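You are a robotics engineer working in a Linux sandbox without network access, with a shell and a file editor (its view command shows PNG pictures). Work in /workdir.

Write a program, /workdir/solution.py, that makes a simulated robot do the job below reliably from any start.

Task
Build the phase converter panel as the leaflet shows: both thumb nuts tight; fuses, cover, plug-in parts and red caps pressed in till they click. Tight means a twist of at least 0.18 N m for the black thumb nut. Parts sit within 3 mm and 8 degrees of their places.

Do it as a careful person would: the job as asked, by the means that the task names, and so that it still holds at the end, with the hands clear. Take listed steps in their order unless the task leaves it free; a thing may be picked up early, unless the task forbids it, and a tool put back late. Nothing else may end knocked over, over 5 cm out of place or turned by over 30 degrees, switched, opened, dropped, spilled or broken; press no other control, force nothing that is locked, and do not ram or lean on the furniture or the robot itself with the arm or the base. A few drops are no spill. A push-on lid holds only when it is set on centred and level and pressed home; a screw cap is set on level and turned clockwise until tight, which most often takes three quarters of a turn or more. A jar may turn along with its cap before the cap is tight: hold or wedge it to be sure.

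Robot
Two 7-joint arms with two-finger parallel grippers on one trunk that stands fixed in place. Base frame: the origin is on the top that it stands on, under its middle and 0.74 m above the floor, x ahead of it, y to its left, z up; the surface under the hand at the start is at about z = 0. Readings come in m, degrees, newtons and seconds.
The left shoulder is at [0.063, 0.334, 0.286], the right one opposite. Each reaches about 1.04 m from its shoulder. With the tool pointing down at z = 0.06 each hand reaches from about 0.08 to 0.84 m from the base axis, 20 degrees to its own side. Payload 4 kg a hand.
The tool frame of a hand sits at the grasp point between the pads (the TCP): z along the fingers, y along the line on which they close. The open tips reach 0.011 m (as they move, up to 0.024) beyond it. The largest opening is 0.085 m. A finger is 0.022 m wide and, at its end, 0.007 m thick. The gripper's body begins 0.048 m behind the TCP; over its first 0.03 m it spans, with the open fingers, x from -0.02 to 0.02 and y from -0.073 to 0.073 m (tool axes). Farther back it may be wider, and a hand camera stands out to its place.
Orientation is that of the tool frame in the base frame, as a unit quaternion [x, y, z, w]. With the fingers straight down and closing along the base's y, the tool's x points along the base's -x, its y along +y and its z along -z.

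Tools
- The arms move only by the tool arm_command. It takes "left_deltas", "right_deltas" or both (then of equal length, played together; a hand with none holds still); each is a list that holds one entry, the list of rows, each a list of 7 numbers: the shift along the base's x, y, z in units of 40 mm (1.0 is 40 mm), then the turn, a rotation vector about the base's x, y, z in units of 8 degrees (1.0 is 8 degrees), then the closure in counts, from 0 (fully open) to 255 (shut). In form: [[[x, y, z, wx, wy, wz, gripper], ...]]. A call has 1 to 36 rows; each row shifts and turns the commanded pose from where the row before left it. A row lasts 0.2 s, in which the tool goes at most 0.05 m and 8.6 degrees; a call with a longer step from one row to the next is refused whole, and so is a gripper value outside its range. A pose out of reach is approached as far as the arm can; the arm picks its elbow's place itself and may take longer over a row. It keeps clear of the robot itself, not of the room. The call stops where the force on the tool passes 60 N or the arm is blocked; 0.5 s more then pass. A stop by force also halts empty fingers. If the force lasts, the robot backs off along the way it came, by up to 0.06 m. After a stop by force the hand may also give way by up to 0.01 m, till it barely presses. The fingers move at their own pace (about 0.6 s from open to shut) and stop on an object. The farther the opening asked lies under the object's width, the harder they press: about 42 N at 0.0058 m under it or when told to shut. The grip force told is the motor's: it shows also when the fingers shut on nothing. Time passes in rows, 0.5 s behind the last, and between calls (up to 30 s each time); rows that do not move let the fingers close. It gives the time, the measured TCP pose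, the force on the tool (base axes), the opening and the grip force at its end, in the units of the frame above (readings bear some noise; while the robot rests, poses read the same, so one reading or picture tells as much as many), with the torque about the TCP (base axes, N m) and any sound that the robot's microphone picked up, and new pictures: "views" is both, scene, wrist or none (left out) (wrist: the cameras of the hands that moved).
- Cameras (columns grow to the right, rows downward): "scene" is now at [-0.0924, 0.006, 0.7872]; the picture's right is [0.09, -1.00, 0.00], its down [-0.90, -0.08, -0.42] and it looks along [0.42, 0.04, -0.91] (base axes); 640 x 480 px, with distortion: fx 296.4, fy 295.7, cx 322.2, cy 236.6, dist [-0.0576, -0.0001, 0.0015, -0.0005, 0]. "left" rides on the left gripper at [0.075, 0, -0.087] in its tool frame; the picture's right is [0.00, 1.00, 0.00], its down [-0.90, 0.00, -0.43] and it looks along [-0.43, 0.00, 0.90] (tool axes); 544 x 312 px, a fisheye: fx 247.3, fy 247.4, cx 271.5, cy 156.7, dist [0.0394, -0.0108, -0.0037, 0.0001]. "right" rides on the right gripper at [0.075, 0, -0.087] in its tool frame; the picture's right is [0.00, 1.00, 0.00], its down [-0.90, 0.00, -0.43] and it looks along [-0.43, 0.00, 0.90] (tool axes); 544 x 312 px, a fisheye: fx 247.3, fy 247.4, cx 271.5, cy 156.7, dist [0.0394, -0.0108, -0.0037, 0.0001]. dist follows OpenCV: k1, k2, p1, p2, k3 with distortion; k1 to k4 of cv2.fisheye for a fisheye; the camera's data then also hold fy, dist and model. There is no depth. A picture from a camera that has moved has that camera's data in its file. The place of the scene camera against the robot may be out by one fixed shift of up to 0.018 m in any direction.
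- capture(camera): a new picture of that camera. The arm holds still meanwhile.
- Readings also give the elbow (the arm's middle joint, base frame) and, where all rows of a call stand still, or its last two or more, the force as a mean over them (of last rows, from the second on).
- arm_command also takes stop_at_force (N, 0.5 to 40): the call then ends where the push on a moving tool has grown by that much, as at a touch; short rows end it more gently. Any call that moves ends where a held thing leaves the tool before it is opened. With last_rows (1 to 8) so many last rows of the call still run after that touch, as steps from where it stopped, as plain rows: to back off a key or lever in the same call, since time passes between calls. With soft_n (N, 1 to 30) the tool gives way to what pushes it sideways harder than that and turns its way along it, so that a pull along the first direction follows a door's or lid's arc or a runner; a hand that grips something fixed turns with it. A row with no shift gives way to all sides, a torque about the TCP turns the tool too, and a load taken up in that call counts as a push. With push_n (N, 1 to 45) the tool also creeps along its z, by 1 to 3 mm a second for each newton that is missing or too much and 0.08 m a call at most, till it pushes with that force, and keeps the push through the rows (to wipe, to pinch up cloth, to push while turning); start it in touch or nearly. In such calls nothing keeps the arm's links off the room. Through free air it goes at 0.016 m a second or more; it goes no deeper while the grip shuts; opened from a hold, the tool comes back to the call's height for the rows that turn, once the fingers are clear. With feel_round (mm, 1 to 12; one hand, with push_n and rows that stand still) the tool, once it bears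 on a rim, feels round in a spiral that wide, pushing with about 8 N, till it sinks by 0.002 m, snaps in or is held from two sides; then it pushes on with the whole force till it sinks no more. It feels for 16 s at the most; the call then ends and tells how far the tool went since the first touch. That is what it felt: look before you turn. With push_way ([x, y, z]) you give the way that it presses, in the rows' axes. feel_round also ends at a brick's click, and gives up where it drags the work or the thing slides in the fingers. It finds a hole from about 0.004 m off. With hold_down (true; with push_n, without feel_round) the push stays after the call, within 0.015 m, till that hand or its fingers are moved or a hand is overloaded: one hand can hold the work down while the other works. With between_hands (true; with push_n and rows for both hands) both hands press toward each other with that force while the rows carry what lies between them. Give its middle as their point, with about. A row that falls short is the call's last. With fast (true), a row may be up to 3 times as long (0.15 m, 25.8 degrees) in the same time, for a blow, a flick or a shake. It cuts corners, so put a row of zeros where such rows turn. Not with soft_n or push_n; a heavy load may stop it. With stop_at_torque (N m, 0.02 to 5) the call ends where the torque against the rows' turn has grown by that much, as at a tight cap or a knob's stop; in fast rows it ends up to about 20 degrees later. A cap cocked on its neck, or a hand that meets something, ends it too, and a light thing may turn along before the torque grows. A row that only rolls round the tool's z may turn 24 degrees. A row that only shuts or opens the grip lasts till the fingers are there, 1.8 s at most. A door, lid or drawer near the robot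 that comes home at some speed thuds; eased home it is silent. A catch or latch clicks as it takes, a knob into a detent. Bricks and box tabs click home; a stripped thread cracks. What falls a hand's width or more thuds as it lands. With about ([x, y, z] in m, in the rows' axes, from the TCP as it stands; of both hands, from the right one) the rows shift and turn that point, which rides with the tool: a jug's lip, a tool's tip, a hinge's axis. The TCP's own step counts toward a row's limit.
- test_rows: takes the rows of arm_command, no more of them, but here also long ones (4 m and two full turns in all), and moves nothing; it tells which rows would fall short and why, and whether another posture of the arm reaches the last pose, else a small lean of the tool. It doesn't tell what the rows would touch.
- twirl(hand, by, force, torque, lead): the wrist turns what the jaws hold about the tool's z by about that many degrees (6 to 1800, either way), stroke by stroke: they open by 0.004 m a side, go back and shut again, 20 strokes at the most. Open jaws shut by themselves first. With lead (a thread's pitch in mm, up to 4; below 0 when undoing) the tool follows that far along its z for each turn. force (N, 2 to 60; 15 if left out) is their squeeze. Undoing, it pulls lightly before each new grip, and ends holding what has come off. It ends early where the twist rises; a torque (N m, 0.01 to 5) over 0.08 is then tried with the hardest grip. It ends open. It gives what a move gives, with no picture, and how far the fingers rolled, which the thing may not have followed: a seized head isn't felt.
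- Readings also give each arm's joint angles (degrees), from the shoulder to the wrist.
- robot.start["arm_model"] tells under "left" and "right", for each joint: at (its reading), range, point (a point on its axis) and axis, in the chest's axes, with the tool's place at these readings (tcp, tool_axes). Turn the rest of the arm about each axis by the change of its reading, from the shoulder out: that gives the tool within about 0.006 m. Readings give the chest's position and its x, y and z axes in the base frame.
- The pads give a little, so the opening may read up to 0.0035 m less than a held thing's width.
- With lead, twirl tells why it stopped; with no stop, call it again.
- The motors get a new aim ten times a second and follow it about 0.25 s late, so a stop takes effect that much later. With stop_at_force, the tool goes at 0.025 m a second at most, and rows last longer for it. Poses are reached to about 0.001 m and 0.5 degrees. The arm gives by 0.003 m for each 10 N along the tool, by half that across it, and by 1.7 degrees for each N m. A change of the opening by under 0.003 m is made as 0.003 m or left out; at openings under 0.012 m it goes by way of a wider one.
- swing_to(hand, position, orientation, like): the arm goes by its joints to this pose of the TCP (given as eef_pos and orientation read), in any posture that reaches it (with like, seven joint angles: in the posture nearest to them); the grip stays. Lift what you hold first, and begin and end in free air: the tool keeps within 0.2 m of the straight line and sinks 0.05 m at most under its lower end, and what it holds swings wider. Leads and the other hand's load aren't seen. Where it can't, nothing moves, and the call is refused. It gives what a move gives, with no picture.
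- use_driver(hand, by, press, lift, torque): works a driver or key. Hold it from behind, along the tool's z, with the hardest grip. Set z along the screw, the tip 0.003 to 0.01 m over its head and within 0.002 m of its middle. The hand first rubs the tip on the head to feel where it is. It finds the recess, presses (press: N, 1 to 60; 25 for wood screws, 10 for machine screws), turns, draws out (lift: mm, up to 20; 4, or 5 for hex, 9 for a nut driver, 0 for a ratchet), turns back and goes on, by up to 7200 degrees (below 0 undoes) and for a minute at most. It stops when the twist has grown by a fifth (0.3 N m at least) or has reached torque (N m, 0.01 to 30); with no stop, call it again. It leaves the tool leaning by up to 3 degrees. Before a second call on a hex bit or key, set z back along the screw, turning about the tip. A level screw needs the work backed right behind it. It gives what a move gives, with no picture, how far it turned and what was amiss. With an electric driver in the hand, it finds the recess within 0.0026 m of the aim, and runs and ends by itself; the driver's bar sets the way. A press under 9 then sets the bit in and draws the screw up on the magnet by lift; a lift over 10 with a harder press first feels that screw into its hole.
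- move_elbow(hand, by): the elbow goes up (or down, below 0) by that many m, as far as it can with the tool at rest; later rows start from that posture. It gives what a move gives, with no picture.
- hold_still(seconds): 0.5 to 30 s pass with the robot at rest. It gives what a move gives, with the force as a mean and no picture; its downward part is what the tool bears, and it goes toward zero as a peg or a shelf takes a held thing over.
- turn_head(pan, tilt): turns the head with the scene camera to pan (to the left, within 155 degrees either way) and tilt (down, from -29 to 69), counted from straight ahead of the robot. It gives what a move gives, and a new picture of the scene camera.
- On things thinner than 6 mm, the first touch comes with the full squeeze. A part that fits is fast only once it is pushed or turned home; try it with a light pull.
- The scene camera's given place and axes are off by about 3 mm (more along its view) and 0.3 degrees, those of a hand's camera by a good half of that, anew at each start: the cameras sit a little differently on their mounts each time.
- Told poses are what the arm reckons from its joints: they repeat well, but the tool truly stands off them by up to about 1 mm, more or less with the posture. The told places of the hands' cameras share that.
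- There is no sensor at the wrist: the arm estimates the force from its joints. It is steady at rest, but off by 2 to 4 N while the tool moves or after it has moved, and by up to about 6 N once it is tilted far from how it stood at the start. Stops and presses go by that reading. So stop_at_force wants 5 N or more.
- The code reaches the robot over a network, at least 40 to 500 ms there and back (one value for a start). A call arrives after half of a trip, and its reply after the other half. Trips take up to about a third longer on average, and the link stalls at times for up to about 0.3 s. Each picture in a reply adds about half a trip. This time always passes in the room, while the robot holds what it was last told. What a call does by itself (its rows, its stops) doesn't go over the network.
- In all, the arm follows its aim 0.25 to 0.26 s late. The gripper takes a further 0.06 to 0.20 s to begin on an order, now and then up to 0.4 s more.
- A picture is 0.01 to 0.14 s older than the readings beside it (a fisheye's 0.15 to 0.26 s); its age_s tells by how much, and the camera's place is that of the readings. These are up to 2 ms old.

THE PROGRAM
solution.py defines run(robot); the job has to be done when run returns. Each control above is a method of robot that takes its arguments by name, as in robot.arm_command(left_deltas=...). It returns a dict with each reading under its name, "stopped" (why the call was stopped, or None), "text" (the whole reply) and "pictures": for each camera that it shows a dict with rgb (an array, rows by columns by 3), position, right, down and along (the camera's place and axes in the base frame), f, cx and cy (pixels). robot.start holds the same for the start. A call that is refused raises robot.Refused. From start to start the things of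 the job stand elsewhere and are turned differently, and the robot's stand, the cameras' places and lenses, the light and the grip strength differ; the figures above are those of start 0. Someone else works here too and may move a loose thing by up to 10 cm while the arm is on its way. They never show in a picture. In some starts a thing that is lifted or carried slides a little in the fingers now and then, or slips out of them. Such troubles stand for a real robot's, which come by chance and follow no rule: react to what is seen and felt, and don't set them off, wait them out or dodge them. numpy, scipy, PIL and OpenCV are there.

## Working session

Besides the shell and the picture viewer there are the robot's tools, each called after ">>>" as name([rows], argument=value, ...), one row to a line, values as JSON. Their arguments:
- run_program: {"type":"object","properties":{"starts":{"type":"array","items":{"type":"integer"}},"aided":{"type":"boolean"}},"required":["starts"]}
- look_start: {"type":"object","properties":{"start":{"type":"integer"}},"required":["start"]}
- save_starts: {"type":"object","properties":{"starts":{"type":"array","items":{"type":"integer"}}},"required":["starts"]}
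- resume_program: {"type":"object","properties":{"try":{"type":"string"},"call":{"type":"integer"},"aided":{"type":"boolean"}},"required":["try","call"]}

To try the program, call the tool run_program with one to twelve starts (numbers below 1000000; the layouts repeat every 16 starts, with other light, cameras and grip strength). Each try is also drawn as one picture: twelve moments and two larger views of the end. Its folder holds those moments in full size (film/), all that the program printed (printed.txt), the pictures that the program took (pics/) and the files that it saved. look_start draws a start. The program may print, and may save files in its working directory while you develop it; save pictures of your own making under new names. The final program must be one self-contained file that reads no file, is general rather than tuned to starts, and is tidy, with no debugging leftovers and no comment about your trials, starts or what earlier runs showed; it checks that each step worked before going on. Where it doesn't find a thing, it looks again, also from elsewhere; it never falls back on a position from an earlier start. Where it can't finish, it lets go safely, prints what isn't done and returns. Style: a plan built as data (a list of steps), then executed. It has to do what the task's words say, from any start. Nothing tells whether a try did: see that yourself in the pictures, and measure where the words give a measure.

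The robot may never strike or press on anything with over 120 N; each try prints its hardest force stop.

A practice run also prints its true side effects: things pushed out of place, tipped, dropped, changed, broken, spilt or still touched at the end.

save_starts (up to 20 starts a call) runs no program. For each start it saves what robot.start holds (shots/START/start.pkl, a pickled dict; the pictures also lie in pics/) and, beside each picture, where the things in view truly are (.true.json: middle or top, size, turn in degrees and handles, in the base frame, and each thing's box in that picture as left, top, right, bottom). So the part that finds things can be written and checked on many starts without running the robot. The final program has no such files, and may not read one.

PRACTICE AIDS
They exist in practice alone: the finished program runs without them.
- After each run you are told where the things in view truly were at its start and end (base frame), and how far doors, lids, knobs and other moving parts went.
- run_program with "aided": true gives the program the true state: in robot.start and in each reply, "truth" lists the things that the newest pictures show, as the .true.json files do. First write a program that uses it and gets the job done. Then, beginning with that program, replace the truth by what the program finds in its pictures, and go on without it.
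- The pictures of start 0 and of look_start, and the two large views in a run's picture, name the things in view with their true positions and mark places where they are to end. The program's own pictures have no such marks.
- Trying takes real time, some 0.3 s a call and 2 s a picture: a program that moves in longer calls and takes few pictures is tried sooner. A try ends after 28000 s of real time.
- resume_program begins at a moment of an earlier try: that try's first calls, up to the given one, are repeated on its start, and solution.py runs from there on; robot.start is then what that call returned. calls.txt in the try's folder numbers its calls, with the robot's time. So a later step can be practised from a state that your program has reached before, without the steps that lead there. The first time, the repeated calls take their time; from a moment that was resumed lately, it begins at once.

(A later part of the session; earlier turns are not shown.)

```bash
cd /workdir; ls; cat mk.sh; cat dev/flip.py; wc -l src/*.py solution.py
```

```text
dev
mk.sh
pics
rs.sh
runs
shots
solution.py
src
src_bak10
src_bak8
src_bak9
start0
#!/bin/bash
cd /workdir; cat src/*.py "$@" > solution.py; python -c "import ast;ast.parse(open('solution.py').read())"


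# ---- flip test: each nut is first truly turned over, then the real program has to cope ----
_lie=[False]; _nwr=nut_way_round; _bend=[]
def nut_way_round(picture,pose,fitted):
    r=_nwr(picture,pose,fitted)
    _say('  NUTFACE',_r(pose[:3,2],2),'->',_r(r[:3,2],2),'lie' if _lie[0] else '')
    if _blind[0] and not _lie[0]: return pose if pose[2,2]>-.5 else pose@NUT_OVER
    return r
_blind=[False]
_gf=gaussian_filter
def gaussian_filter(a,s,**k):
    r=_gf(a,s,**k)
    if k.get('mode')=='wrap' and not (_bend and _bend[-1]==_n[0]): _bend.append(_n[0]); _say('  BEND %.3f'%np.abs(r).mean())
    return r
_nm=Builder.next_move
def _next(s,thing,seat):
    if _lie[0] and seat is not None and thing.kind is NUT:
        if thing.pose[2,2]<-.9 and thing.pictures:
            _lie[0]=False; _say('## FLIPPED'); s.world.loose[:]=[t for t in s.world.loose if t.kind is not NUT or t is thing]
        else:
            places,costs=staging_places(s.world,thing); k=[i for i,P in enumerate(places) if P[2,2]<-.9]
            sur=lambda side,tool,at_hand:(np.inf if s.is_blocked(side,tool) else 0) if not at_hand else s.is_parked(side)+(3*(length(turn_between(s.hands[side].pose,tool))>12) if s.poised==(side,thing) else 3)
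            spaces={side:s.space(side,thing,0.0) for side in SIDES}
            want=[places[i] for i in k],[costs[i] for i in k]
            if thing.pose[2,2]>.9:
                k=[i for i,P in enumerate(places) if abs(P[2,2])<.1]; want=[places[i] for i in k],[costs[i] for i in k]
            return Router(spaces,thing,want,None,sur).first_move()
    return _nm(s,thing,seat)
Builder.next_move=_next
_fd=Builder.find
Builder.find=lambda s,kind:sorted(_fd(s,kind),key=lambda t:t.pose[2,2])[:1]
def _short_screw(hand,tool,thing):
    if hand.height_over(tool)<3*MM:
        _blind[0]=False
        return screw_tight(hand,tool,thing)
    _say('## ON STUD at %.1f'%(hand.height_over(tool)/MM)); hand.twirl(720,TIGHT); hand.gate=shift(z=.045)@hand.aim; return True
_co=Builder.carry_out
def _carry(s,step):
    _lie[0]=True; _blind[0]='second' in step.words; step.fasten=_short_screw
    _co(s,step)
Builder.carry_out=_carry
_parts=[s.kind for s in PLAN]
_bi=Builder.__init__
Builder.__init__=lambda s,robot,parts:_bi(s,robot,_parts)
PLAN[:]=[s for s in PLAN if s.kind is NUT]
   107 src/a_base.py
   168 src/b_camera.py
   158 src/c_solids.py
   255 src/d_models.py
   159 src/e_fit.py
   103 src/f_kinematics.py
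   145 src/g_find.py
   382 src/h_world.py
   158 src/i_space.py
   187 src/j_routes.py
   194 src/k_rig.py
   231 src/l_scout.py
   348 src/m_builder.py
    40 src/n_plan.py
  2760 solution.py
  5395 total
```

```bash
cd /workdir; cat src/m_builder.py src/n_plan.py
```

```text
# ---------------------------------------------------------------------------------------------
# Taking the parts and setting them in
# ---------------------------------------------------------------------------------------------

MOST_ROUNDS, MOST_SETBACKS = 70, 12
MOST_PUSH = 46  # newtons
TIGHT = 0.3  # newton metres

# The arm gives like a spring, and strikes when a part suddenly yields.  So the push times the way
# that is left may be only so large (N m): through the fingers' grip, and with their bare tips.
MOST_WORK_HELD, MOST_WORK_BARE = 0.15, 0.08


@dataclass
class Step:
    words: str
    kind: Kind
    seat: np.ndarray  # the part's pose on the chassis
    mouth: float  # a part that comes to rest higher than this over its seat has missed the opening
    fasten: callable


class Builder(Scout):
    def __init__(self, robot, parts):
        super().__init__(robot, parts)
        self.visited = []  # (side, tool) at which a hand has looked at a part in order to take it
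        self.slips = []  # those that have not been looked into yet

    def carry_out(self, step):
        setbacks, self.blocked, self.visited = 0, [], []
        for _ in range(MOST_ROUNDS):
            try:
                self.recover()
                if self.advance(step):
                    return
            except Setback as setback:
                print(f"Trying again: {setback}.")
                if isinstance(setback, Slip):
                    self.world.lose(setback.thing, setback.place)
                    self.slips.append(setback)
                setbacks += 1
                if setbacks == MOST_SETBACKS:
                    raise Unfinished(str(setback)) from setback
        raise Unfinished(f"no way was found with the {step.kind.name}")

    def recover(self):
        """Gets the hands up and empty, and looks where something fell."""
        for hand in self.hands.values():
            hand.rise()
            if hand.load:
                self.put_down(hand)
        while self.slips:
            slip = self.slips.pop()
            with suppress(Setback):
                self.look_around(slip.place)
            if self.world.is_missing(slip.thing.kind):
                self.search_closely(slip.thing.kind, slip.place)

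    def advance(self, step):
        """Makes the next look or move that a step needs; tells whether the step is done."""
        things = self.find(step.kind)
        for thing in things:
            if thing.needs_look():
                self.inspect(thing)
                return False
            move = self.next_move(thing, self.world.chassis @ step.seat)
            if move:
                break
            if not thing.pictures:
                self.inspect(thing)
                return False
        else:
            thing, move = self.clearing_move(things[0])
        hand = self.hands[move.take.side]
        if not self.is_poised(thing, move.take):
            self.note_visit(move.take)
            self.go_to(move.take)
            hand.open_to(FULL_OPENING)
            self.examine(hand, thing)
            return False
        self.take(hand, thing, move)
        if move.seating:
            self.install(hand, step, inverse(self.world.chassis) @ move.place, move.seating)
        else:
            self.put_down(hand, move.place)
        return move.seating is not None

    def note_visit(self, stance):
        """A stance that is come to time and again without taking the part is given up."""
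        visit = stance.side, stance.way[-1]
        if sum(side == visit[0] and close_to(tool, visit[1], 0.015, 12) for side, tool in self.visited) >= 3:
            self.blocked.append(visit)
        self.visited.append(visit)

    def is_near(self, stance):
        hand = self.hands[stance.side]
        return close_to(hand.pose, stance.way[0], 0.04, 20) and np.abs(hand.posture - stance.posture).max() < 40

    def is_poised(self, thing, stance):
        return self.poised == (stance.side, thing) and self.is_near(stance)

    def next_move(self, thing, seat):
        """The first move that brings a part to its seat or, with no seat, out of the way."""
        def surcharge(side, tool, at_hand):
            if not at_hand:
                return np.inf if self.is_blocked(side, tool) else 0
            turning = length(turn_between(self.hands[side].pose, tool))
            return self.is_parked(side) + (3 * (turning > 12) if self.poised == (side, thing) else 3) + turning / 400

        staging = staging_places(self.world, thing)
        for lowest_clutter in (0.0, 0.03):
            spaces = {side: self.space(side, thing, lowest_clutter) for side in SIDES}
            move = Router(spaces, thing, staging, seat, surcharge).first_move()
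            if move:
                return move
        return coaxing_move(spaces, thing, surcharge) if thing.pictures else None

    def clearing_move(self, thing):
        """A neighbour that may be in the way of a part, and the move that takes it away."""
        near = cKDTree(carry(thing.pose, thing.kind.points))
        gaps = {other: near.query(carry(other.pose, other.kind.points))[0].min()
                for other in self.world.loose if other is not thing}
        for other in sorted(gaps, key=gaps.get):
            move = gaps[other] < 0.06 and self.next_move(other, None)
            if move:
                return other, move
        self.blocked.clear()
        thing.pictures.clear()
        thing.snags += 1
        if thing.snags == 4:
            self.world.dismiss(thing)
        raise Setback(f"no hand can get at the {thing.kind.name}")

    def go_down(self, hand, way, force):
        """Follows a way down till something is touched; tells whether that happened."""
        if not hand.reaches(way):
            self.blocked.append((hand.side, way[-1]))
            raise Setback(f"the {hand.side} arm cannot follow the way down")
        hand.move(way[0])
        hand.gate, self.poised = way[0], None
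        return bool(hand.move(*way[1:], stop_at_force=force))

    def take(self, hand, thing, move):
        width, tool = move.hold.width, move.take.way[-1]
        hand.open_to(move.opening)
        if self.go_down(hand, move.take.way, 10) and length(spot(hand.pose) - spot(tool)) > 2.5 * MM:
            self.blocked.append((hand.side, tool))
            thing.blur = 0.01
            raise Setback(f"the fingers met something on their way to the {thing.kind.name}")
        held = shift(z=spot(inverse(hand.pose) @ tool)[2]) @ move.held
        hand.open_to(0)
        if abs(hand.width - width + MM) > 3.5 * MM:
            hand.open_to(move.opening)
            thing.misses, thing.blur = thing.misses + 1, 0.01
            raise Setback(f"the fingers did not close on the {thing.kind.name} as they should")
        self.world.loose.remove(thing)
        hand.load = Load(thing, width, held)
        if thing.kind.foot_at(thing.pose) > 0.02 and hand.move(shift(z=0.015) @ hand.aim, stop_at_force=9):
            self.world.loose.append(hand.let_go().thing)
            raise Setback(f"the {thing.kind.name} is caught on the chassis")
        hand.rise()

    def look_past_load(self, hand):
        """Sees how the load sits in the fingers; gives the picture with the load marked as in the way."""
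        picture, load = hand.look(), hand.load
        load.held = self.world.in_hand(load.thing.kind, load.held, picture)
        picture.hands.append((load.thing.kind.body, picture.tool @ load.held))
        return picture

    def put_down(self, hand, place=None):
        """Sets the load down on the bare bench: in the given pose if that can be done."""
        load, looked = hand.load, False
        for _ in range(6):
            place, stance = self.place_for(hand, place)
            if looked and self.is_near(stance):
                break
            self.go_to(stance)
            self.world.see(self.look_past_load(hand))
            looked = True
        else:
            raise Setback(f"there is no place for the {load.thing.kind.name}")
        self.go_down(hand, [*stance.way[:-1], shift(z=-4 * MM) @ stance.way[-1]], 7)
        thing = hand.let_go().thing
        thing.pose, thing.blur, thing.pictures = place, 4 * MM, []
        if thing.doubts:
            thing.forget_looks()
        self.world.loose.append(thing)
        hand.rise()

    def place_for(self, hand, wish):
        """A pose in which a hand can leave its load, and the stance for that."""
        load, kind = hand.load, hand.load.thing.kind
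        places, costs = staging_places(self.world, load.thing)
        choices = [(cost, place @ spin) for place, cost in zip(places, costs) for spin in kind.turns]
        choices = [(cost + lean_of(place @ inverse(load.held)) / 25, place) for cost, place in choices]
        choices = sorted(choices + [(-1, wish)] * (wish is not None), key=lambda choice: choice[0])
        fingers = box_corners(hand_boxes(load.width, load.width + SPARE))
        block = box_around(kind.points) + [[2 * MM], [-2 * MM]]
        for lowest_clutter, most_cost, most_drop in (0.0, 3, 4 * MM), (0.03, np.inf, 15 * MM):
            space = self.space(hand.side, None, lowest_clutter)
            for _, place in choices:
                tool = place @ inverse(load.held)
                drop = max(0, 0.5 * MM - carry(tool, fingers)[:, 2].min())
                tool = shift(z=drop) @ tool
                if drop > most_drop or lean_of(tool) > MOST_LEAN + 8 or abs(tool[2, 1]) > 0.2:
                    continue
                stance = stance_at(space, kind, tool @ load.held, tool, load.width, False)
                if (stance and (stance.cost < most_cost or place is wish) and not self.is_blocked(hand.side, tool)
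                        and space.hand_gap(place, block) > 6 * MM):
                    return place, stance
        self.blocked.clear()
        raise Setback(f"there is no place for the {kind.name}")

    def line_up(self, hand, seat, stance):
        """Brings the load over its seat and takes aim by a look from there.

        Gives the pose from which the hand goes down, and the one at which the load is home.
        """
        load, looked = hand.load, False
        for _ in range(5):
            place = self.world.chassis @ seat
            tool = place @ inverse(load.held)
            if not close_to(tool, stance.way[-1], 3 * MM, 3):
                stance = stance_at(self.space(hand.side), load.thing.kind, place, tool, load.width, True)
            if lean_of(tool) > 10 or stance is None:
                raise Setback(f"the {load.thing.kind.name} cannot be set in as it is held")
            if looked and close_to(hand.pose, stance.way[0], 0.015, 12):
                return stance.way[0], tool
            self.go_to(stance)
            picture = self.look_past_load(hand)
            fit = self.world.fit_chassis(picture, (2, 2, 0, 0, 0, 0.7))
            looked = fit is not None
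            if looked:
                self.world.chassis = fit.pose
                self.world.see(picture)
            else:
                self.overlook()
        raise Setback("the chassis does not show where it should be")

    def enter(self, hand, step, gate, tool):
        """Lowers the load into the mouth of its seat; tells whether it got there."""
        hand.note_rest()
        if not self.go_down(hand, [gate, shift(z=0.03) @ tool, shift(z=0.014) @ tool], 8):
            hand.move(shift(z=-4 * MM) @ tool, stop_at_force=8)
        if not hand.clicked and length((spot(hand.pose) - spot(tool))[:2]) > 3 * MM:
            return False
        if not hand.clicked and hand.height_over(tool) > step.mouth:
            hand.feel_in(12)
        return hand.height_over(tool) < step.mouth + 4 * MM

    def install(self, hand, step, seat, stance):
        """Sets the load in and makes it fast; it is let go only once it is in its seat."""
        thing, fast = hand.load.thing, False
        for _ in range(3):
            gate, tool = self.line_up(hand, seat, stance)
            thing.pose, thing.blur, thing.pictures = self.world.chassis @ seat, 5 * MM, []
            if self.enter(hand, step, gate, tool):
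                fast = step.fasten(hand, tool, thing)
            hand.rise()
            if not hand.load:
                break
        else:
            thing.forget_looks()
            raise Setback(f"the {step.kind.name} does not go into its place")
        if not (fast and self.sees_seated(hand, step.kind, seat)):
            self.world.loose.append(thing)
            raise Setback(f"the {step.kind.name} is not fast in its place")

    def sees_seated(self, hand, kind, seat):
        """Looks whether a part is in its seat, if need be from a second place, and notes that."""
        for again in (False, True):
            if again:
                hand = self.view(carry(self.world.chassis @ seat, kind.middle), margin=kind.radius + 0.02)
            picture = hand.look()
            if self.world.shows_seated(kind, seat, picture):
                self.world.seated.append((kind, seat))
                self.world.see(picture)
                return True
        return False

    def withdraw(self):
        """Leaves nothing in the hands, and takes them clear of the work."""
        for attempt in range(4):
            with suppress(Setback):
                for hand in self.hands.values():
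                    if hand.load and attempt > 1:
                        self.go_down(hand, [hand.aim, shift(z=-hand.aim[2, 3]) @ hand.aim], 7)
                        hand.let_go()
                self.slips.clear()
                self.recover()
                for side in self.parks:
                    self.park(side)
                return


def push(hand, home, most_work):
    """Pushes down toward a pose in short steps, till a click is heard or the push is as hard as it may be."""
    while not hand.clicked and hand.push < MOST_PUSH and hand.aim[2, 3] > home[2, 3] - 0.03:
        left = hand.height_over(home)
        if left < -2.5 * MM or hand.push * left > most_work or hand.move(shift(z=-2 * MM) @ hand.aim):
            break


def press_till_click(hand, tool, thing):
    """Presses the load home; should it slide in the fingers, their tips press on its top."""
    push(hand, tool, MOST_WORK_HELD)
    if not hand.clicked and hand.height_over(tool) > 2 * MM:
        hand.feel_in(20)
        push(hand, tool, MOST_WORK_HELD)
    if not hand.clicked and hand.height_over(tool) > 3 * MM:
        return False
    hand.let_go()
    if not hand.clicked:
        top = carry(thing.pose, thing.kind.points)[:, 2].max() + tip_reach(0)
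        tool = shift(*thing.middle[:2], top) @ hand_down(bearing(-tool[:3, 0]))
        hand.move(shift(z=0.03) @ hand.aim, shift(z=0.022) @ tool)
        hand.open_to(0)
        hand.move(shift(z=-3 * MM) @ tool, stop_at_force=8)
        push(hand, tool, MOST_WORK_BARE)
    return hand.clicked or hand.push > MOST_PUSH and hand.height_over(tool) < 1.5 * MM


def leave_standing(hand, tool, _thing):
    if hand.height_over(tool) > 7 * MM:
        return False
    hand.let_go()
    return True


def screw_tight(hand, tool, _thing):
    """Runs the nut down its stud till it has twice stood the full twist.

    After each few turns the open hand goes back to the stud's axis.
    """
    if hand.height_over(tool) < 3 * MM:
        hand.load.held = hand.load.held @ NUT_OVER
        raise Setback("the thumb nut slides down its stud, so it is upside down")
    hand.move(shift(z=-1.5 * MM) @ hand.aim)
    stops = 0
    for _ in range(8):
        stops = stops + 1 if hand.twirl(720, TIGHT) else 0
        if stops == 2 or hand.width < 0.02:
            break
        hand.move(shift(*spot(tool) + 1.5 * MM * Z) @ hand_down(bearing(-hand.pose[:3, 0])))
    hand.gate = shift(z=0.045) @ hand.aim
    return stops == 2


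# ---------------------------------------------------------------------------------------------
# The job, in the leaflet's order.  Seats are given in mm on the chassis.
# ---------------------------------------------------------------------------------------------

def seat_at(x, y, z):
    return shift(x * MM, y * MM, z * MM)


LYING = turn(z=90) @ turn(y=-90)

PLAN = [
    Step("press in the first fuse", FUSE, seat_at(12, -40, 50) @ LYING, 5.8 * MM, press_till_click),
    Step("press in the second fuse", FUSE, seat_at(44, -40, 50) @ LYING, 5.8 * MM, press_till_click),
    Step("press in the third fuse", FUSE, seat_at(76, -40, 50) @ LYING, 5.8 * MM, press_till_click),
    Step("press on the fuse cover", COVER, seat_at(44, -40, 30), 5 * MM, press_till_click),
    Step("plug in the terminal block", BLOCK, seat_at(125, -40, 33), 4 * MM, press_till_click),
    Step("plug in the relay", RELAY, seat_at(-48, -40, 33), 5 * MM, press_till_click),
    Step("plug in the contactor", CONTACTOR, seat_at(-112, -40, 33), 5 * MM, press_till_click),
    Step("stand the first run capacitor in its ring", RUN_CAPACITOR, seat_at(-52, 46, 30), 7 * MM, leave_standing),
    Step("stand the start capacitor in its ring", START_CAPACITOR, seat_at(0, 46, 30), 7 * MM, leave_standing),
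    Step("stand the second run capacitor in its ring", RUN_CAPACITOR, seat_at(52, 46, 30), 7 * MM, leave_standing),
    Step("lay the strap over the capacitors", STRAP, seat_at(0, 46, 96), 7 * MM, leave_standing),
    Step("screw the first thumb nut tight", NUT, seat_at(-104, 46, 104), 9 * MM, screw_tight),
    Step("screw the second thumb nut tight", NUT, seat_at(104, 46, 104), 9 * MM, screw_tight),
    Step("press on the first red cap", CAP, seat_at(-52, 46, 105.5), 5 * MM, press_till_click),
    Step("press on the second red cap", CAP, seat_at(0, 46, 105.5), 5 * MM, press_till_click),
    Step("press on the third red cap", CAP, seat_at(52, 46, 105.5), 5 * MM, press_till_click),
]


def run(robot):
    builder, left = Builder(robot, [step.kind for step in PLAN]), list(PLAN)
    try:
        builder.start()
        while left:
            builder.carry_out(left[0])
            print(f"Done: {left.pop(0).words}.")
    except Unfinished as reason:
        print(f"Stopped, because {reason}. Not done: {'; '.join(step.words for step in left)}.")
    builder.withdraw()
```

```bash
cd /workdir; cat src/h_world.py
```

```text
# ---------------------------------------------------------------------------------------------
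# What is known of the bench
# ---------------------------------------------------------------------------------------------

CELL = 0.005
CELLS = np.dstack([*np.mgrid[-0.3:1.0:CELL, -0.9:0.9:CELL], np.zeros((260, 360))])
UNSEEN, BARE, CLUTTERED = 0, 1, 2
FROM_SHOULDERS = np.array([length((CELLS - shoulder(side))[..., :2]) for side in SIDES])
ROBOT_FEET = np.minimum(FROM_SHOULDERS.min(axis=0), length(CELLS)) < 0.06
WITHIN_REACH = FROM_SHOULDERS.min(axis=0) < 0.72
NEARBY = np.moveaxis(np.mgrid[-0.19:0.19:CELL, -0.19:0.19:CELL, 0.005:0.14:CELL], 0, -1)
SLANTS = [np.eye(4)] + [turn(*24 * way) for way in RING[::3]]
CHASSIS_FIT = 0.48  # the score from which the chassis counts as found
DARK_CAN = -0.6  # the level of brightness under which a capacitor's can is black
CLEAR_LEAD = 25  # pixels by which one way round has to fit better than another


def cell_of(points):
    return np.round((points[..., :2] - CELLS[0, 0, :2]) / CELL).astype(int)


def best_of(kind, fits):
    """The best of some fits; a part more often rests as it will on the chassis than otherwise."""
    return max(fits, key=lambda fit: fit.evidence + 0.15 * fit.weight * kind.rests_as_usual(fit.pose))


class Thing:
    """A loose part as far as it is known."""

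    def __init__(self, kind, pose, blur, guesses=()):
        self.kind, self.pose = kind, pose
        self.blur = blur  # how far off its pose may be
        self.guesses = guesses  # the poses that its patch of colour allows
        self.sure = not guesses  # whether its model has been fitted to a picture that shows most of it
        self.misses = 0  # the close pictures that failed to show it
        self.snags = 0  # the times that no hand could get at it
        self.shades = []  # how bright its can has looked, if it is a capacitor
        self.forget_looks()

    def forget_looks(self):
        self.pictures = []
        self.tried = []  # the sides from which it has been looked at, or was meant to be
        self.doubts = [self.pose[:3, 2]] if self.kind.keyed else []  # the ways that its label may face

    def open_doubts(self):
        """Those of the doubts that another look might clear."""
        return [face for face in self.doubts
                if face[2] > -0.5 and all(angle_between(face, side) > 62 for side in self.tried)]

    def needs_look(self):
        return self.misses or not self.sure or self.open_doubts() or (self.doubts and not self.pictures)

    @property
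    def middle(self):
        return carry(self.pose, self.kind.middle)

    def tell_by_can(self, picture, colours, in_view):
        """The start capacitor is told from the run capacitors by its black can."""
        if self.kind in (RUN_CAPACITOR, START_CAPACITOR):
            can, neck = (picture.silhouette([([prism], self.pose)]) for prism in self.kind.body)
            shown = can & in_view & ~grown(neck, 1)
            if shown.sum() > max(15, 0.3 * can.sum()):
                self.shades.append(np.percentile(colours.level[shown], 25))
                self.kind = START_CAPACITOR if np.mean(self.shades) < DARK_CAN else RUN_CAPACITOR


class World:
    def __init__(self, parts):
        self.parts = parts  # the kind of each part that the job has
        self.wall = self.leaflet = self.chassis = None
        self.half_width = 0.62  # of the work place, to either side of the leaflet's middle
        self.seated = []  # (kind, pose on the chassis)
        self.loose = []
        self.mistakes = []  # (kind, place) of patches that turned out to be something else
        self.ground = np.full(CELLS.shape[:2], UNSEEN)
        self.searched = np.zeros(CELLS.shape[:2], bool)  # where even a tall part would have shown
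        self.last_loss = None

    def assembly(self, chassis=None):
        chassis = self.chassis if chassis is None else chassis
        return [(CHASSIS, chassis)] + [(kind.body, chassis @ seat) for kind, seat in self.seated]

    def bodies(self):
        return self.assembly() + [(thing.kind.body, thing.pose) for thing in self.loose if thing.sure]

    def all_of(self, kind):
        return [thing for thing in self.loose if thing.kind is kind]

    def is_missing(self, kind):
        known = [other for other, _ in self.seated] + [thing.kind for thing in self.loose if thing.sure]
        return known.count(kind) < self.parts.count(kind)

    def aside(self, points):
        """How far points lie outside the work place, along the wall."""
        return np.abs((points - spot(self.leaflet)) @ self.wall[:3, 1]) - self.half_width

    def on_bench(self, points, beyond=0.0):
        """Whether points lie on the work place, and not behind the leaflet."""
        ahead, from_leaflet = points @ self.wall[:3, 0], carry(inverse(self.leaflet), points)
        inside = (ahead > -0.2) & (ahead < length(spot(self.wall)) - 0.01) & (self.aside(points) < beyond)
        behind = (from_leaflet[..., 2] < 0) & (np.abs(from_leaflet[..., 0]) < LEAFLET_POINTS[:, 0].max() + CELL)
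        return inside & (points[..., 0] > -0.03) & ~behind

    def see_room(self, picture):
        """Finds the wall and the leaflet in a picture from the head."""
        in_view = ~picture.silhouette(balls=picture.balls, grow=3)
        colours = Colours(picture, in_view & (length(picture.ground - [0.25, 0, 0]) < 0.45))
        self.wall = find_wall(picture, colours, in_view)
        self.leaflet = find_leaflet(picture, colours, in_view, self.wall).pose

    def fit_chassis(self, picture, play):
        """Fits the chassis where it was; if it isn't there, wherever its pattern shows."""
        def fitted(pose, play, reaches):
            return fit_pose([picture], CHASSIS, pose, play, None, self.assembly(pose)[1:], reaches)

        fits = [] if self.chassis is None else [fitted(self.chassis, play, (5, 3, 2))]
        if not fits or fits[0].score < CHASSIS_FIT:
            in_view = ~picture.silhouette(picture.hands, picture.balls, grow=3)
            colours = Colours(picture, in_view & (length(picture.ground - [0.25, 0, 0]) < 0.45))
            fits += [fitted(guess, (8, 8, *play[2:5], 3), (10, 5, 3, 2) if picture.fisheye else (4, 2, 2))
                     for guess in chassis_guesses(picture, colours, in_view, self.assembly(np.eye(4)))]
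        best = max(fits, key=lambda fit: fit.evidence)
        return best if best.score >= CHASSIS_FIT and best.weight > 40 else None

    def see(self, picture):
        """Brings the loose parts and the map of the bare bench up to date with a picture."""
        eye = spot(picture.pose)
        slant = length(picture.ground[..., :2] - eye[:2]) / eye[2]
        outside = ~picture.shows(picture.pixels) | (slant > 1.9) | ~self.on_bench(picture.ground, 0.15)
        outside |= picture.silhouette([(LEAFLET, self.leaflet), *self.assembly(), *picture.hands[1:]], grow=3)
        hidden = outside | picture.silhouette(picture.hands, picture.balls, grow=2)
        colours = Colours(picture, ~hidden)
        taken, bench = self._still_there(picture, colours, hidden), colours.tint("bench")
        for tint, kinds in KINDS_BY_TINT.items():
            barred = (hidden if tint in ("cream", "black") else outside) | taken
            for blob in sorted(blobs(picture, colours.tint(tint) & ~barred, hidden | taken), key=lambda b: -b.area):
                alone = blob.lies_on(bench, hidden | taken) > (0.6 if tint == "black" else 0.25)
                if alone and not taken[tuple(blob.centre[::-1].astype(int))]:
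                    for thing in self._named(blob, kinds, colours, hidden | taken)[:1]:
                        self._note(thing)
                        taken |= picture.silhouette([(thing.kind.body, thing.pose)] * thing.sure, grow=2)
        self.loose = [thing for thing in self.loose if thing.sure or self.is_missing(thing.kind)]
        self._map(picture, colours, hidden)

    def _still_there(self, picture, colours, hidden):
        """Drops the parts that the picture shows to be gone; gives the pixels of those that need no new look."""
        settled = []
        for thing in list(self.loose):
            nearer = [(other.kind.body, other.pose) for other in self.loose
                      if other is not thing and other.sure and other.middle[2] > thing.middle[2] - 0.01]
            plain = ~hidden & ~picture.silhouette(nearer, grow=1)
            due = picture.silhouette([(thing.kind.mark, thing.pose)]) & plain
            shown = due.sum() > 12 and picture.read_at(plain, carry(thing.pose, thing.kind.mark_points)).mean() > 0.6
            share = colours.tint(thing.kind.tint)[due].mean() if shown else 1
            if share < 0.12:
                self.lose(thing, thing.middle)
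            elif thing.sure and share > 0.3 and thing.blur < 4 * picture.scale_at(thing.middle):
                settled.append((thing.kind.body, thing.pose))
                thing.tell_by_can(picture, colours, plain)
        return picture.silhouette(settled, grow=3)

    def _named(self, blob, kinds, colours, hidden):
        """The parts that a patch of colour may be, the likeliest first."""
        picture, found = blob.picture, []
        for kind in kinds:
            thing = self._shaped(blob, kind)
            if thing is None or self.aside(thing.middle) > 0 or self._is_buried(thing):
                continue
            thing.tell_by_can(picture, colours, ~hidden)
            pixel = picture.scale_at(thing.middle)
            reaches = (6, 3, 2) if pixel < 2 * MM else (3, 2)
            fit = best_of(kind, self._fitted(thing, picture, thing.guesses[:6], reaches))
            if fit.score > thing.kind.good_fit and picture.read_at(~hidden, carry(fit.pose, kind.points)).mean() > 0.7:
                thing.pose, thing.blur, thing.sure = fit.pose, 3 * pixel, True
                thing.forget_looks()
            if not any(wrong is thing.kind and length(place - thing.middle) < 0.02 for wrong, place in self.mistakes):
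                found.append((not thing.sure, -fit.evidence, thing))
        return [thing for *_, thing in sorted(found, key=lambda entry: entry[:2])]

    @staticmethod
    def _shaped(blob, kind):
        """A part of a kind as it would lie to make a patch of this size and shape, or None."""
        height = kind.mark[0].high
        if not 0.25 < blob.size(height) / kind.mark_size < 3.2:
            return None
        pixel = blob.picture.scale_at(blob.picture.on_level(blob.centre, height))
        matches = sorted((match for floor in kind.floors for match in blob.matches(kind, floor)),
                         key=lambda match: match[0] - (0.7 * pixel + 0.5 * MM) * kind.rests_as_usual(match[1]))
        misfit, pose = matches[0]
        if misfit > pixel + (0.05 if kind is NUT else 0.1) * kind.radius:
            return None
        guesses = [pose for other, pose in matches if other < misfit + pixel + 2 * MM]
        return Thing(kind, pose, 1.5 * (misfit + pixel) + 2 * MM, guesses)

    def _is_buried(self, thing):
        """Whether a part's middle would lie inside the chassis or inside a part of another colour."""
        others = [(other.kind.body, other.pose) for other in self.loose
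                  if other.sure and other.kind.tint != thing.kind.tint]
        return any(box_gaps(box_around(body[0].hull), carry(inverse(pose), [thing.middle])) < -3 * MM
                   for body, pose in [(CHASSIS, self.chassis), *others])

    def _note(self, new):
        """Adds a part, unless it is known already: then the better sighting counts.

        A part that is known for sure is not taken for one of a kind that is all accounted for.
        """
        same = [old for old in self.loose if old.kind.tint == new.kind.tint
                and length(new.middle - old.middle) < 0.012 + old.blur + new.blur]
        if not same:
            self.loose.append(new)
            return
        old = min(same, key=lambda old: length(new.middle - old.middle))
        if not old.sure or (new.sure and (new.kind is old.kind or self.is_missing(new.kind))):
            old.kind, old.pose, old.blur, old.sure, old.shades = new.kind, new.pose, new.blur, new.sure, new.shades
            old.forget_looks()
        old.guesses = new.guesses if new.kind is old.kind else ()

    def _fitted(self, thing, picture, starts, reaches):
        kind = thing.kind
        return [fit_pose([picture], kind.body, start, (5, 5, 0.3, 0, 0, 6), shift(*carry(start, kind.middle)),
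                         self._around(thing), reaches) for start in map(kind.settled, starts)]

    def _around(self, thing):
        """The bodies that are known for sure near a part."""
        others = [(other.kind.body, other.pose) for other in self.loose
                  if other.sure and length(other.middle - thing.middle) > 0.012]
        return [(body, pose) for body, pose in self.assembly() + others if length(spot(pose) - thing.middle) < 0.2]

    def _map(self, picture, colours, hidden):
        parts = picture.silhouette([(thing.kind.body, thing.pose) for thing in self.loose if thing.sure], grow=4)
        odd = cv2.medianBlur((~colours.tint("bench") & ~parts & ~hidden).astype(np.uint8), 3)
        state = np.where(hidden | parts, UNSEEN, BARE + odd).astype(np.uint8)
        seen = picture.read_at(state, CELLS)
        self.ground = np.where(seen == UNSEEN, self.ground, seen)
        self.searched |= picture.read_at(~hidden, CELLS) & picture.read_at(~hidden, CELLS + 0.08 * Z)

    def measure(self, thing, picture):
        """Fits a part to a close picture in each way that it could lie; tells whether it is there."""
        kind = thing.kind
        fits = self._fitted(thing, picture, [thing.pose, *thing.guesses[:8]], (6, 3, 2))
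        if max(fit.score for fit in fits) < kind.good_fit + 0.05:
            starts = [kind.resting(up, *thing.middle[:2], yaw) for up in kind.ups
                      for yaw in (YAWS[:1] if kind.round and abs(up[2]) else YAWS[::3])]
            fits += self._fitted(thing, picture, starts, (10, 5, 3, 2))
        best = best_of(kind, fits)
        if best.score < (0.85 if thing.sure else 1) * kind.good_fit or best.weight < 8:
            return False
        if length(carry(best.pose, kind.middle) - thing.middle) > thing.blur + 3 * MM:
            thing.forget_looks()
        thing.pictures = [*thing.pictures[-2:], picture]
        thing.tried.append(spot(picture.pose) - thing.middle)
        thing.pose = self._way_round(thing, best.pose) if kind.keyed else best.pose
        if kind is NUT:
            thing.pose = nut_way_round(picture, best.pose,
                                       lambda pose: self._fitted(thing, picture, [pose], (6, 3, 2))[0].pose)
        thing.blur, thing.guesses, thing.sure = MM, (), True
        return True

    def _way_round(self, thing, pose):
        """Tells by its label and its cut edge how a plug-in part lies in the block that it fills."""
        poses = thing.kind.look_alikes(pose)
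        misfits = sum(paint_misfits(seen, thing.kind.body, poses, self._around(thing)) for seen in thing.pictures)
        if not thing.doubts:
            misfits -= [2 * CLEAR_LEAD * (length(turn_between(thing.pose, pose)) < 30) for pose in poses]
        few = np.argsort(misfits)[:6]
        fits = self._fitted(thing, thing.pictures[-1], [poses[index] for index in few], (3, 2))
        misfits = misfits[few] - [fit.evidence for fit in fits]
        likely = [fits[index].pose for index in np.argsort(misfits) if misfits[index] < misfits.min() + CLEAR_LEAD]
        tops = [pose[:3, 2] for pose in likely]
        thing.doubts = tops if any(angle_between(tops[0], top) > 45 for top in tops) else []
        if thing.doubts and not thing.open_doubts():
            return min(likely, key=lambda pose: length(turn_between(thing.pose, pose)))
        return likely[0]

    def in_hand(self, kind, held, picture):
        """How a part sits in the fingers now; they let it slide and turn only between their pads."""
        def fitted(x=0, z=0, play=(1, 0.3, 0.8, 0.5, 0.4, 0.5)):
            slid = shift(x * MM, 0, z * MM) @ held
            frame = picture.tool @ shift(*carry(slid, kind.middle))
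            return fit_pose([picture], kind.body, picture.tool @ slid, play, frame, self.bodies())

        fit = fitted()
        if fit.score < 0.75:
            others = [fitted(x, z) for x in (-10, -5, 0, 5, 10) for z in (0, 4, 8)]
            others += [fitted(play=(3, 0.3, 3, 0.5, 6, 0.5))] * (fit.score < 0.4)
            best = max(others, key=lambda other: other.score)
            if best.score > max(0.6, fit.score + max(0.15, 8 / (best.weight + 1))):
                fit = best
        return inverse(picture.tool) @ fit.pose if fit.score > 0.4 else held

    def see_askew(self, kind, place, pictures):
        """Searches pictures of a place from several sides for a part that lies on something, at any slant."""
        patches = [self._unexplained(picture, kind.tint) for picture in pictures]

        def votes(points):
            return sum(picture.read_at(patch, points) * 1.0 for picture, patch in zip(pictures, patches)) ** 2

        def best_from(poses):
            return max((fit_pose(pictures, kind.body, pose, (6, 6, 6, 10, 10, 10), shift(*carry(pose, kind.middle)),
                                 self.bodies(), (8, 5, 3, 2)) for pose in poses), key=lambda fit: fit.evidence)

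        space, mark = place * [1, 1, 0] + NEARBY, skin(kind.mark[:1], 5 * MM)
        density = gaussian_filter(votes(space) * self.on_bench(space), np.sqrt(kind.mark_size) / 4 / CELL)
        centre = shift(*space[np.unravel_index(density.argmax(), density.shape)])
        starts = []
        for up in kind.ups:
            poses = [centre @ slant @ kind.resting(up, 0, 0, yaw) for slant in SLANTS
                     for yaw in (YAWS[:1] if kind.round and abs(up[2]) else YAWS[::2])]
            poses = [shift(*spot(centre) - carry(pose, mark.mean(axis=0))) @ pose for pose in poses]
            starts += sorted(poses, key=lambda pose: -votes(carry(pose, mark)).mean())[:20]
        best = best_from(starts)
        best = best_from(kind.look_alikes(best.pose))
        if best.score > kind.good_fit and best.weight > 20:
            self._note(Thing(kind, best.pose, 3 * MM))

    def _unexplained(self, picture, tint):
        """The pixels of a colour that nothing known accounts for."""
        in_view = picture.shows(picture.pixels) & ~picture.silhouette(picture.hands, picture.balls, grow=2)
        colours = Colours(picture, in_view & self.on_bench(picture.ground) & ~picture.silhouette(self.assembly()))
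        alike = [([prism for prism in body if length(np.subtract(COLOURS[prism.colour], COLOURS[tint])) < 60], pose)
                 for body, pose in self.bodies()]
        return colours.tint(tint) & in_view & ~picture.silhouette(alike, grow=1)

    def shows_seated(self, kind, seat, picture):
        chassis = fit_pose([picture], CHASSIS, self.chassis, (2, 2, 0, 0, 0, 1), None,
                           [*self.assembly()[1:], (kind.body, self.chassis @ seat)], (5, 3, 2))
        if chassis.score > CHASSIS_FIT and chassis.weight > 80:
            self.chassis = chassis.pose
        fit = fit_pose([picture], kind.body, self.chassis @ seat, (1, 1, 1, 1, 1, 1), None, self.bodies(), (4, 2))
        return fit.score > 0.35

    def lose(self, thing, place):
        """Notes that a part is no longer where it was, and near which place to search for it."""
        if thing in self.loose:
            self.loose.remove(thing)
        self.last_loss = place
        self.searched &= length(CELLS[..., :2] - place[:2]) > 0.2

    def dismiss(self, thing):
        """Notes that what was taken for a part is likely something else."""
        self.mistakes.append((thing.kind, thing.middle))
        self.lose(thing, thing.middle)

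    def next_search(self):
        """The most promising place on the bench that has not been searched, or None."""
        unknown = self.on_bench(CELLS) & WITHIN_REACH & ~ROBOT_FEET & ~self.searched
        density = cv2.GaussianBlur(unknown.astype(np.float32), (0, 0), 0.04 / CELL) * unknown
        if density.max() < 0.08:
            return None
        centre = spot(self.chassis) if self.last_loss is None else self.last_loss
        merit = (density > 0.08) * (0.3 + density) / (0.25 + length(CELLS - centre))
        return CELLS[np.unravel_index(merit.argmax(), merit.shape)]

    @staticmethod
    def _covered(clouds):
        """The cells that lie under some clouds of points."""
        cells = np.zeros(CELLS.shape[:2], np.uint8)
        for points in clouds:
            cv2.fillConvexPoly(cells, cv2.convexHull(cell_of(points)[:, ::-1].astype(np.int32)), 1)
        return cells > 0

    def clutter(self):
        """Points on top of whatever else lies on the bench; what is wide is taken to be tall too."""
        odd = cv2.morphologyEx((self.ground == CLUTTERED).astype(np.uint8), cv2.MORPH_OPEN, np.ones((2, 2)))
        inside = cv2.distanceTransform(odd, cv2.DIST_L2, 3) * CELL
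        heights = np.clip(0.022 + 3 * (inside - 0.035), 0.022, 0.3)
        return CELLS[odd > 0] + heights[odd > 0, None] * Z

    def openness(self):
        """For each cell, how far it is from the leaflet, the wall and the edges of the work place."""
        return cv2.distanceTransform(self.on_bench(CELLS).astype(np.uint8), cv2.DIST_L2, 5) * CELL

    def room(self, thing):
        """For each cell, how far the bench around it is free for a part to be set down."""
        others = [carry(other.pose, other.kind.points) for other in self.loose if other is not thing]
        bare = (self.ground == BARE) | grown(self._covered([carry(thing.pose, thing.kind.points)]), 2)
        bare = cv2.medianBlur((bare & (self.ground != CLUTTERED)).astype(np.uint8), 3) > 0
        taken = self._covered([carry(self.chassis, CHASSIS_POINTS), carry(self.leaflet, LEAFLET_POINTS), *others])
        free = bare & ~taken & ~ROBOT_FEET & self.on_bench(CELLS - 0.06 * self.wall[:3, 0])
        return cv2.distanceTransform(free.astype(np.uint8), cv2.DIST_L2, 5) * CELL
```

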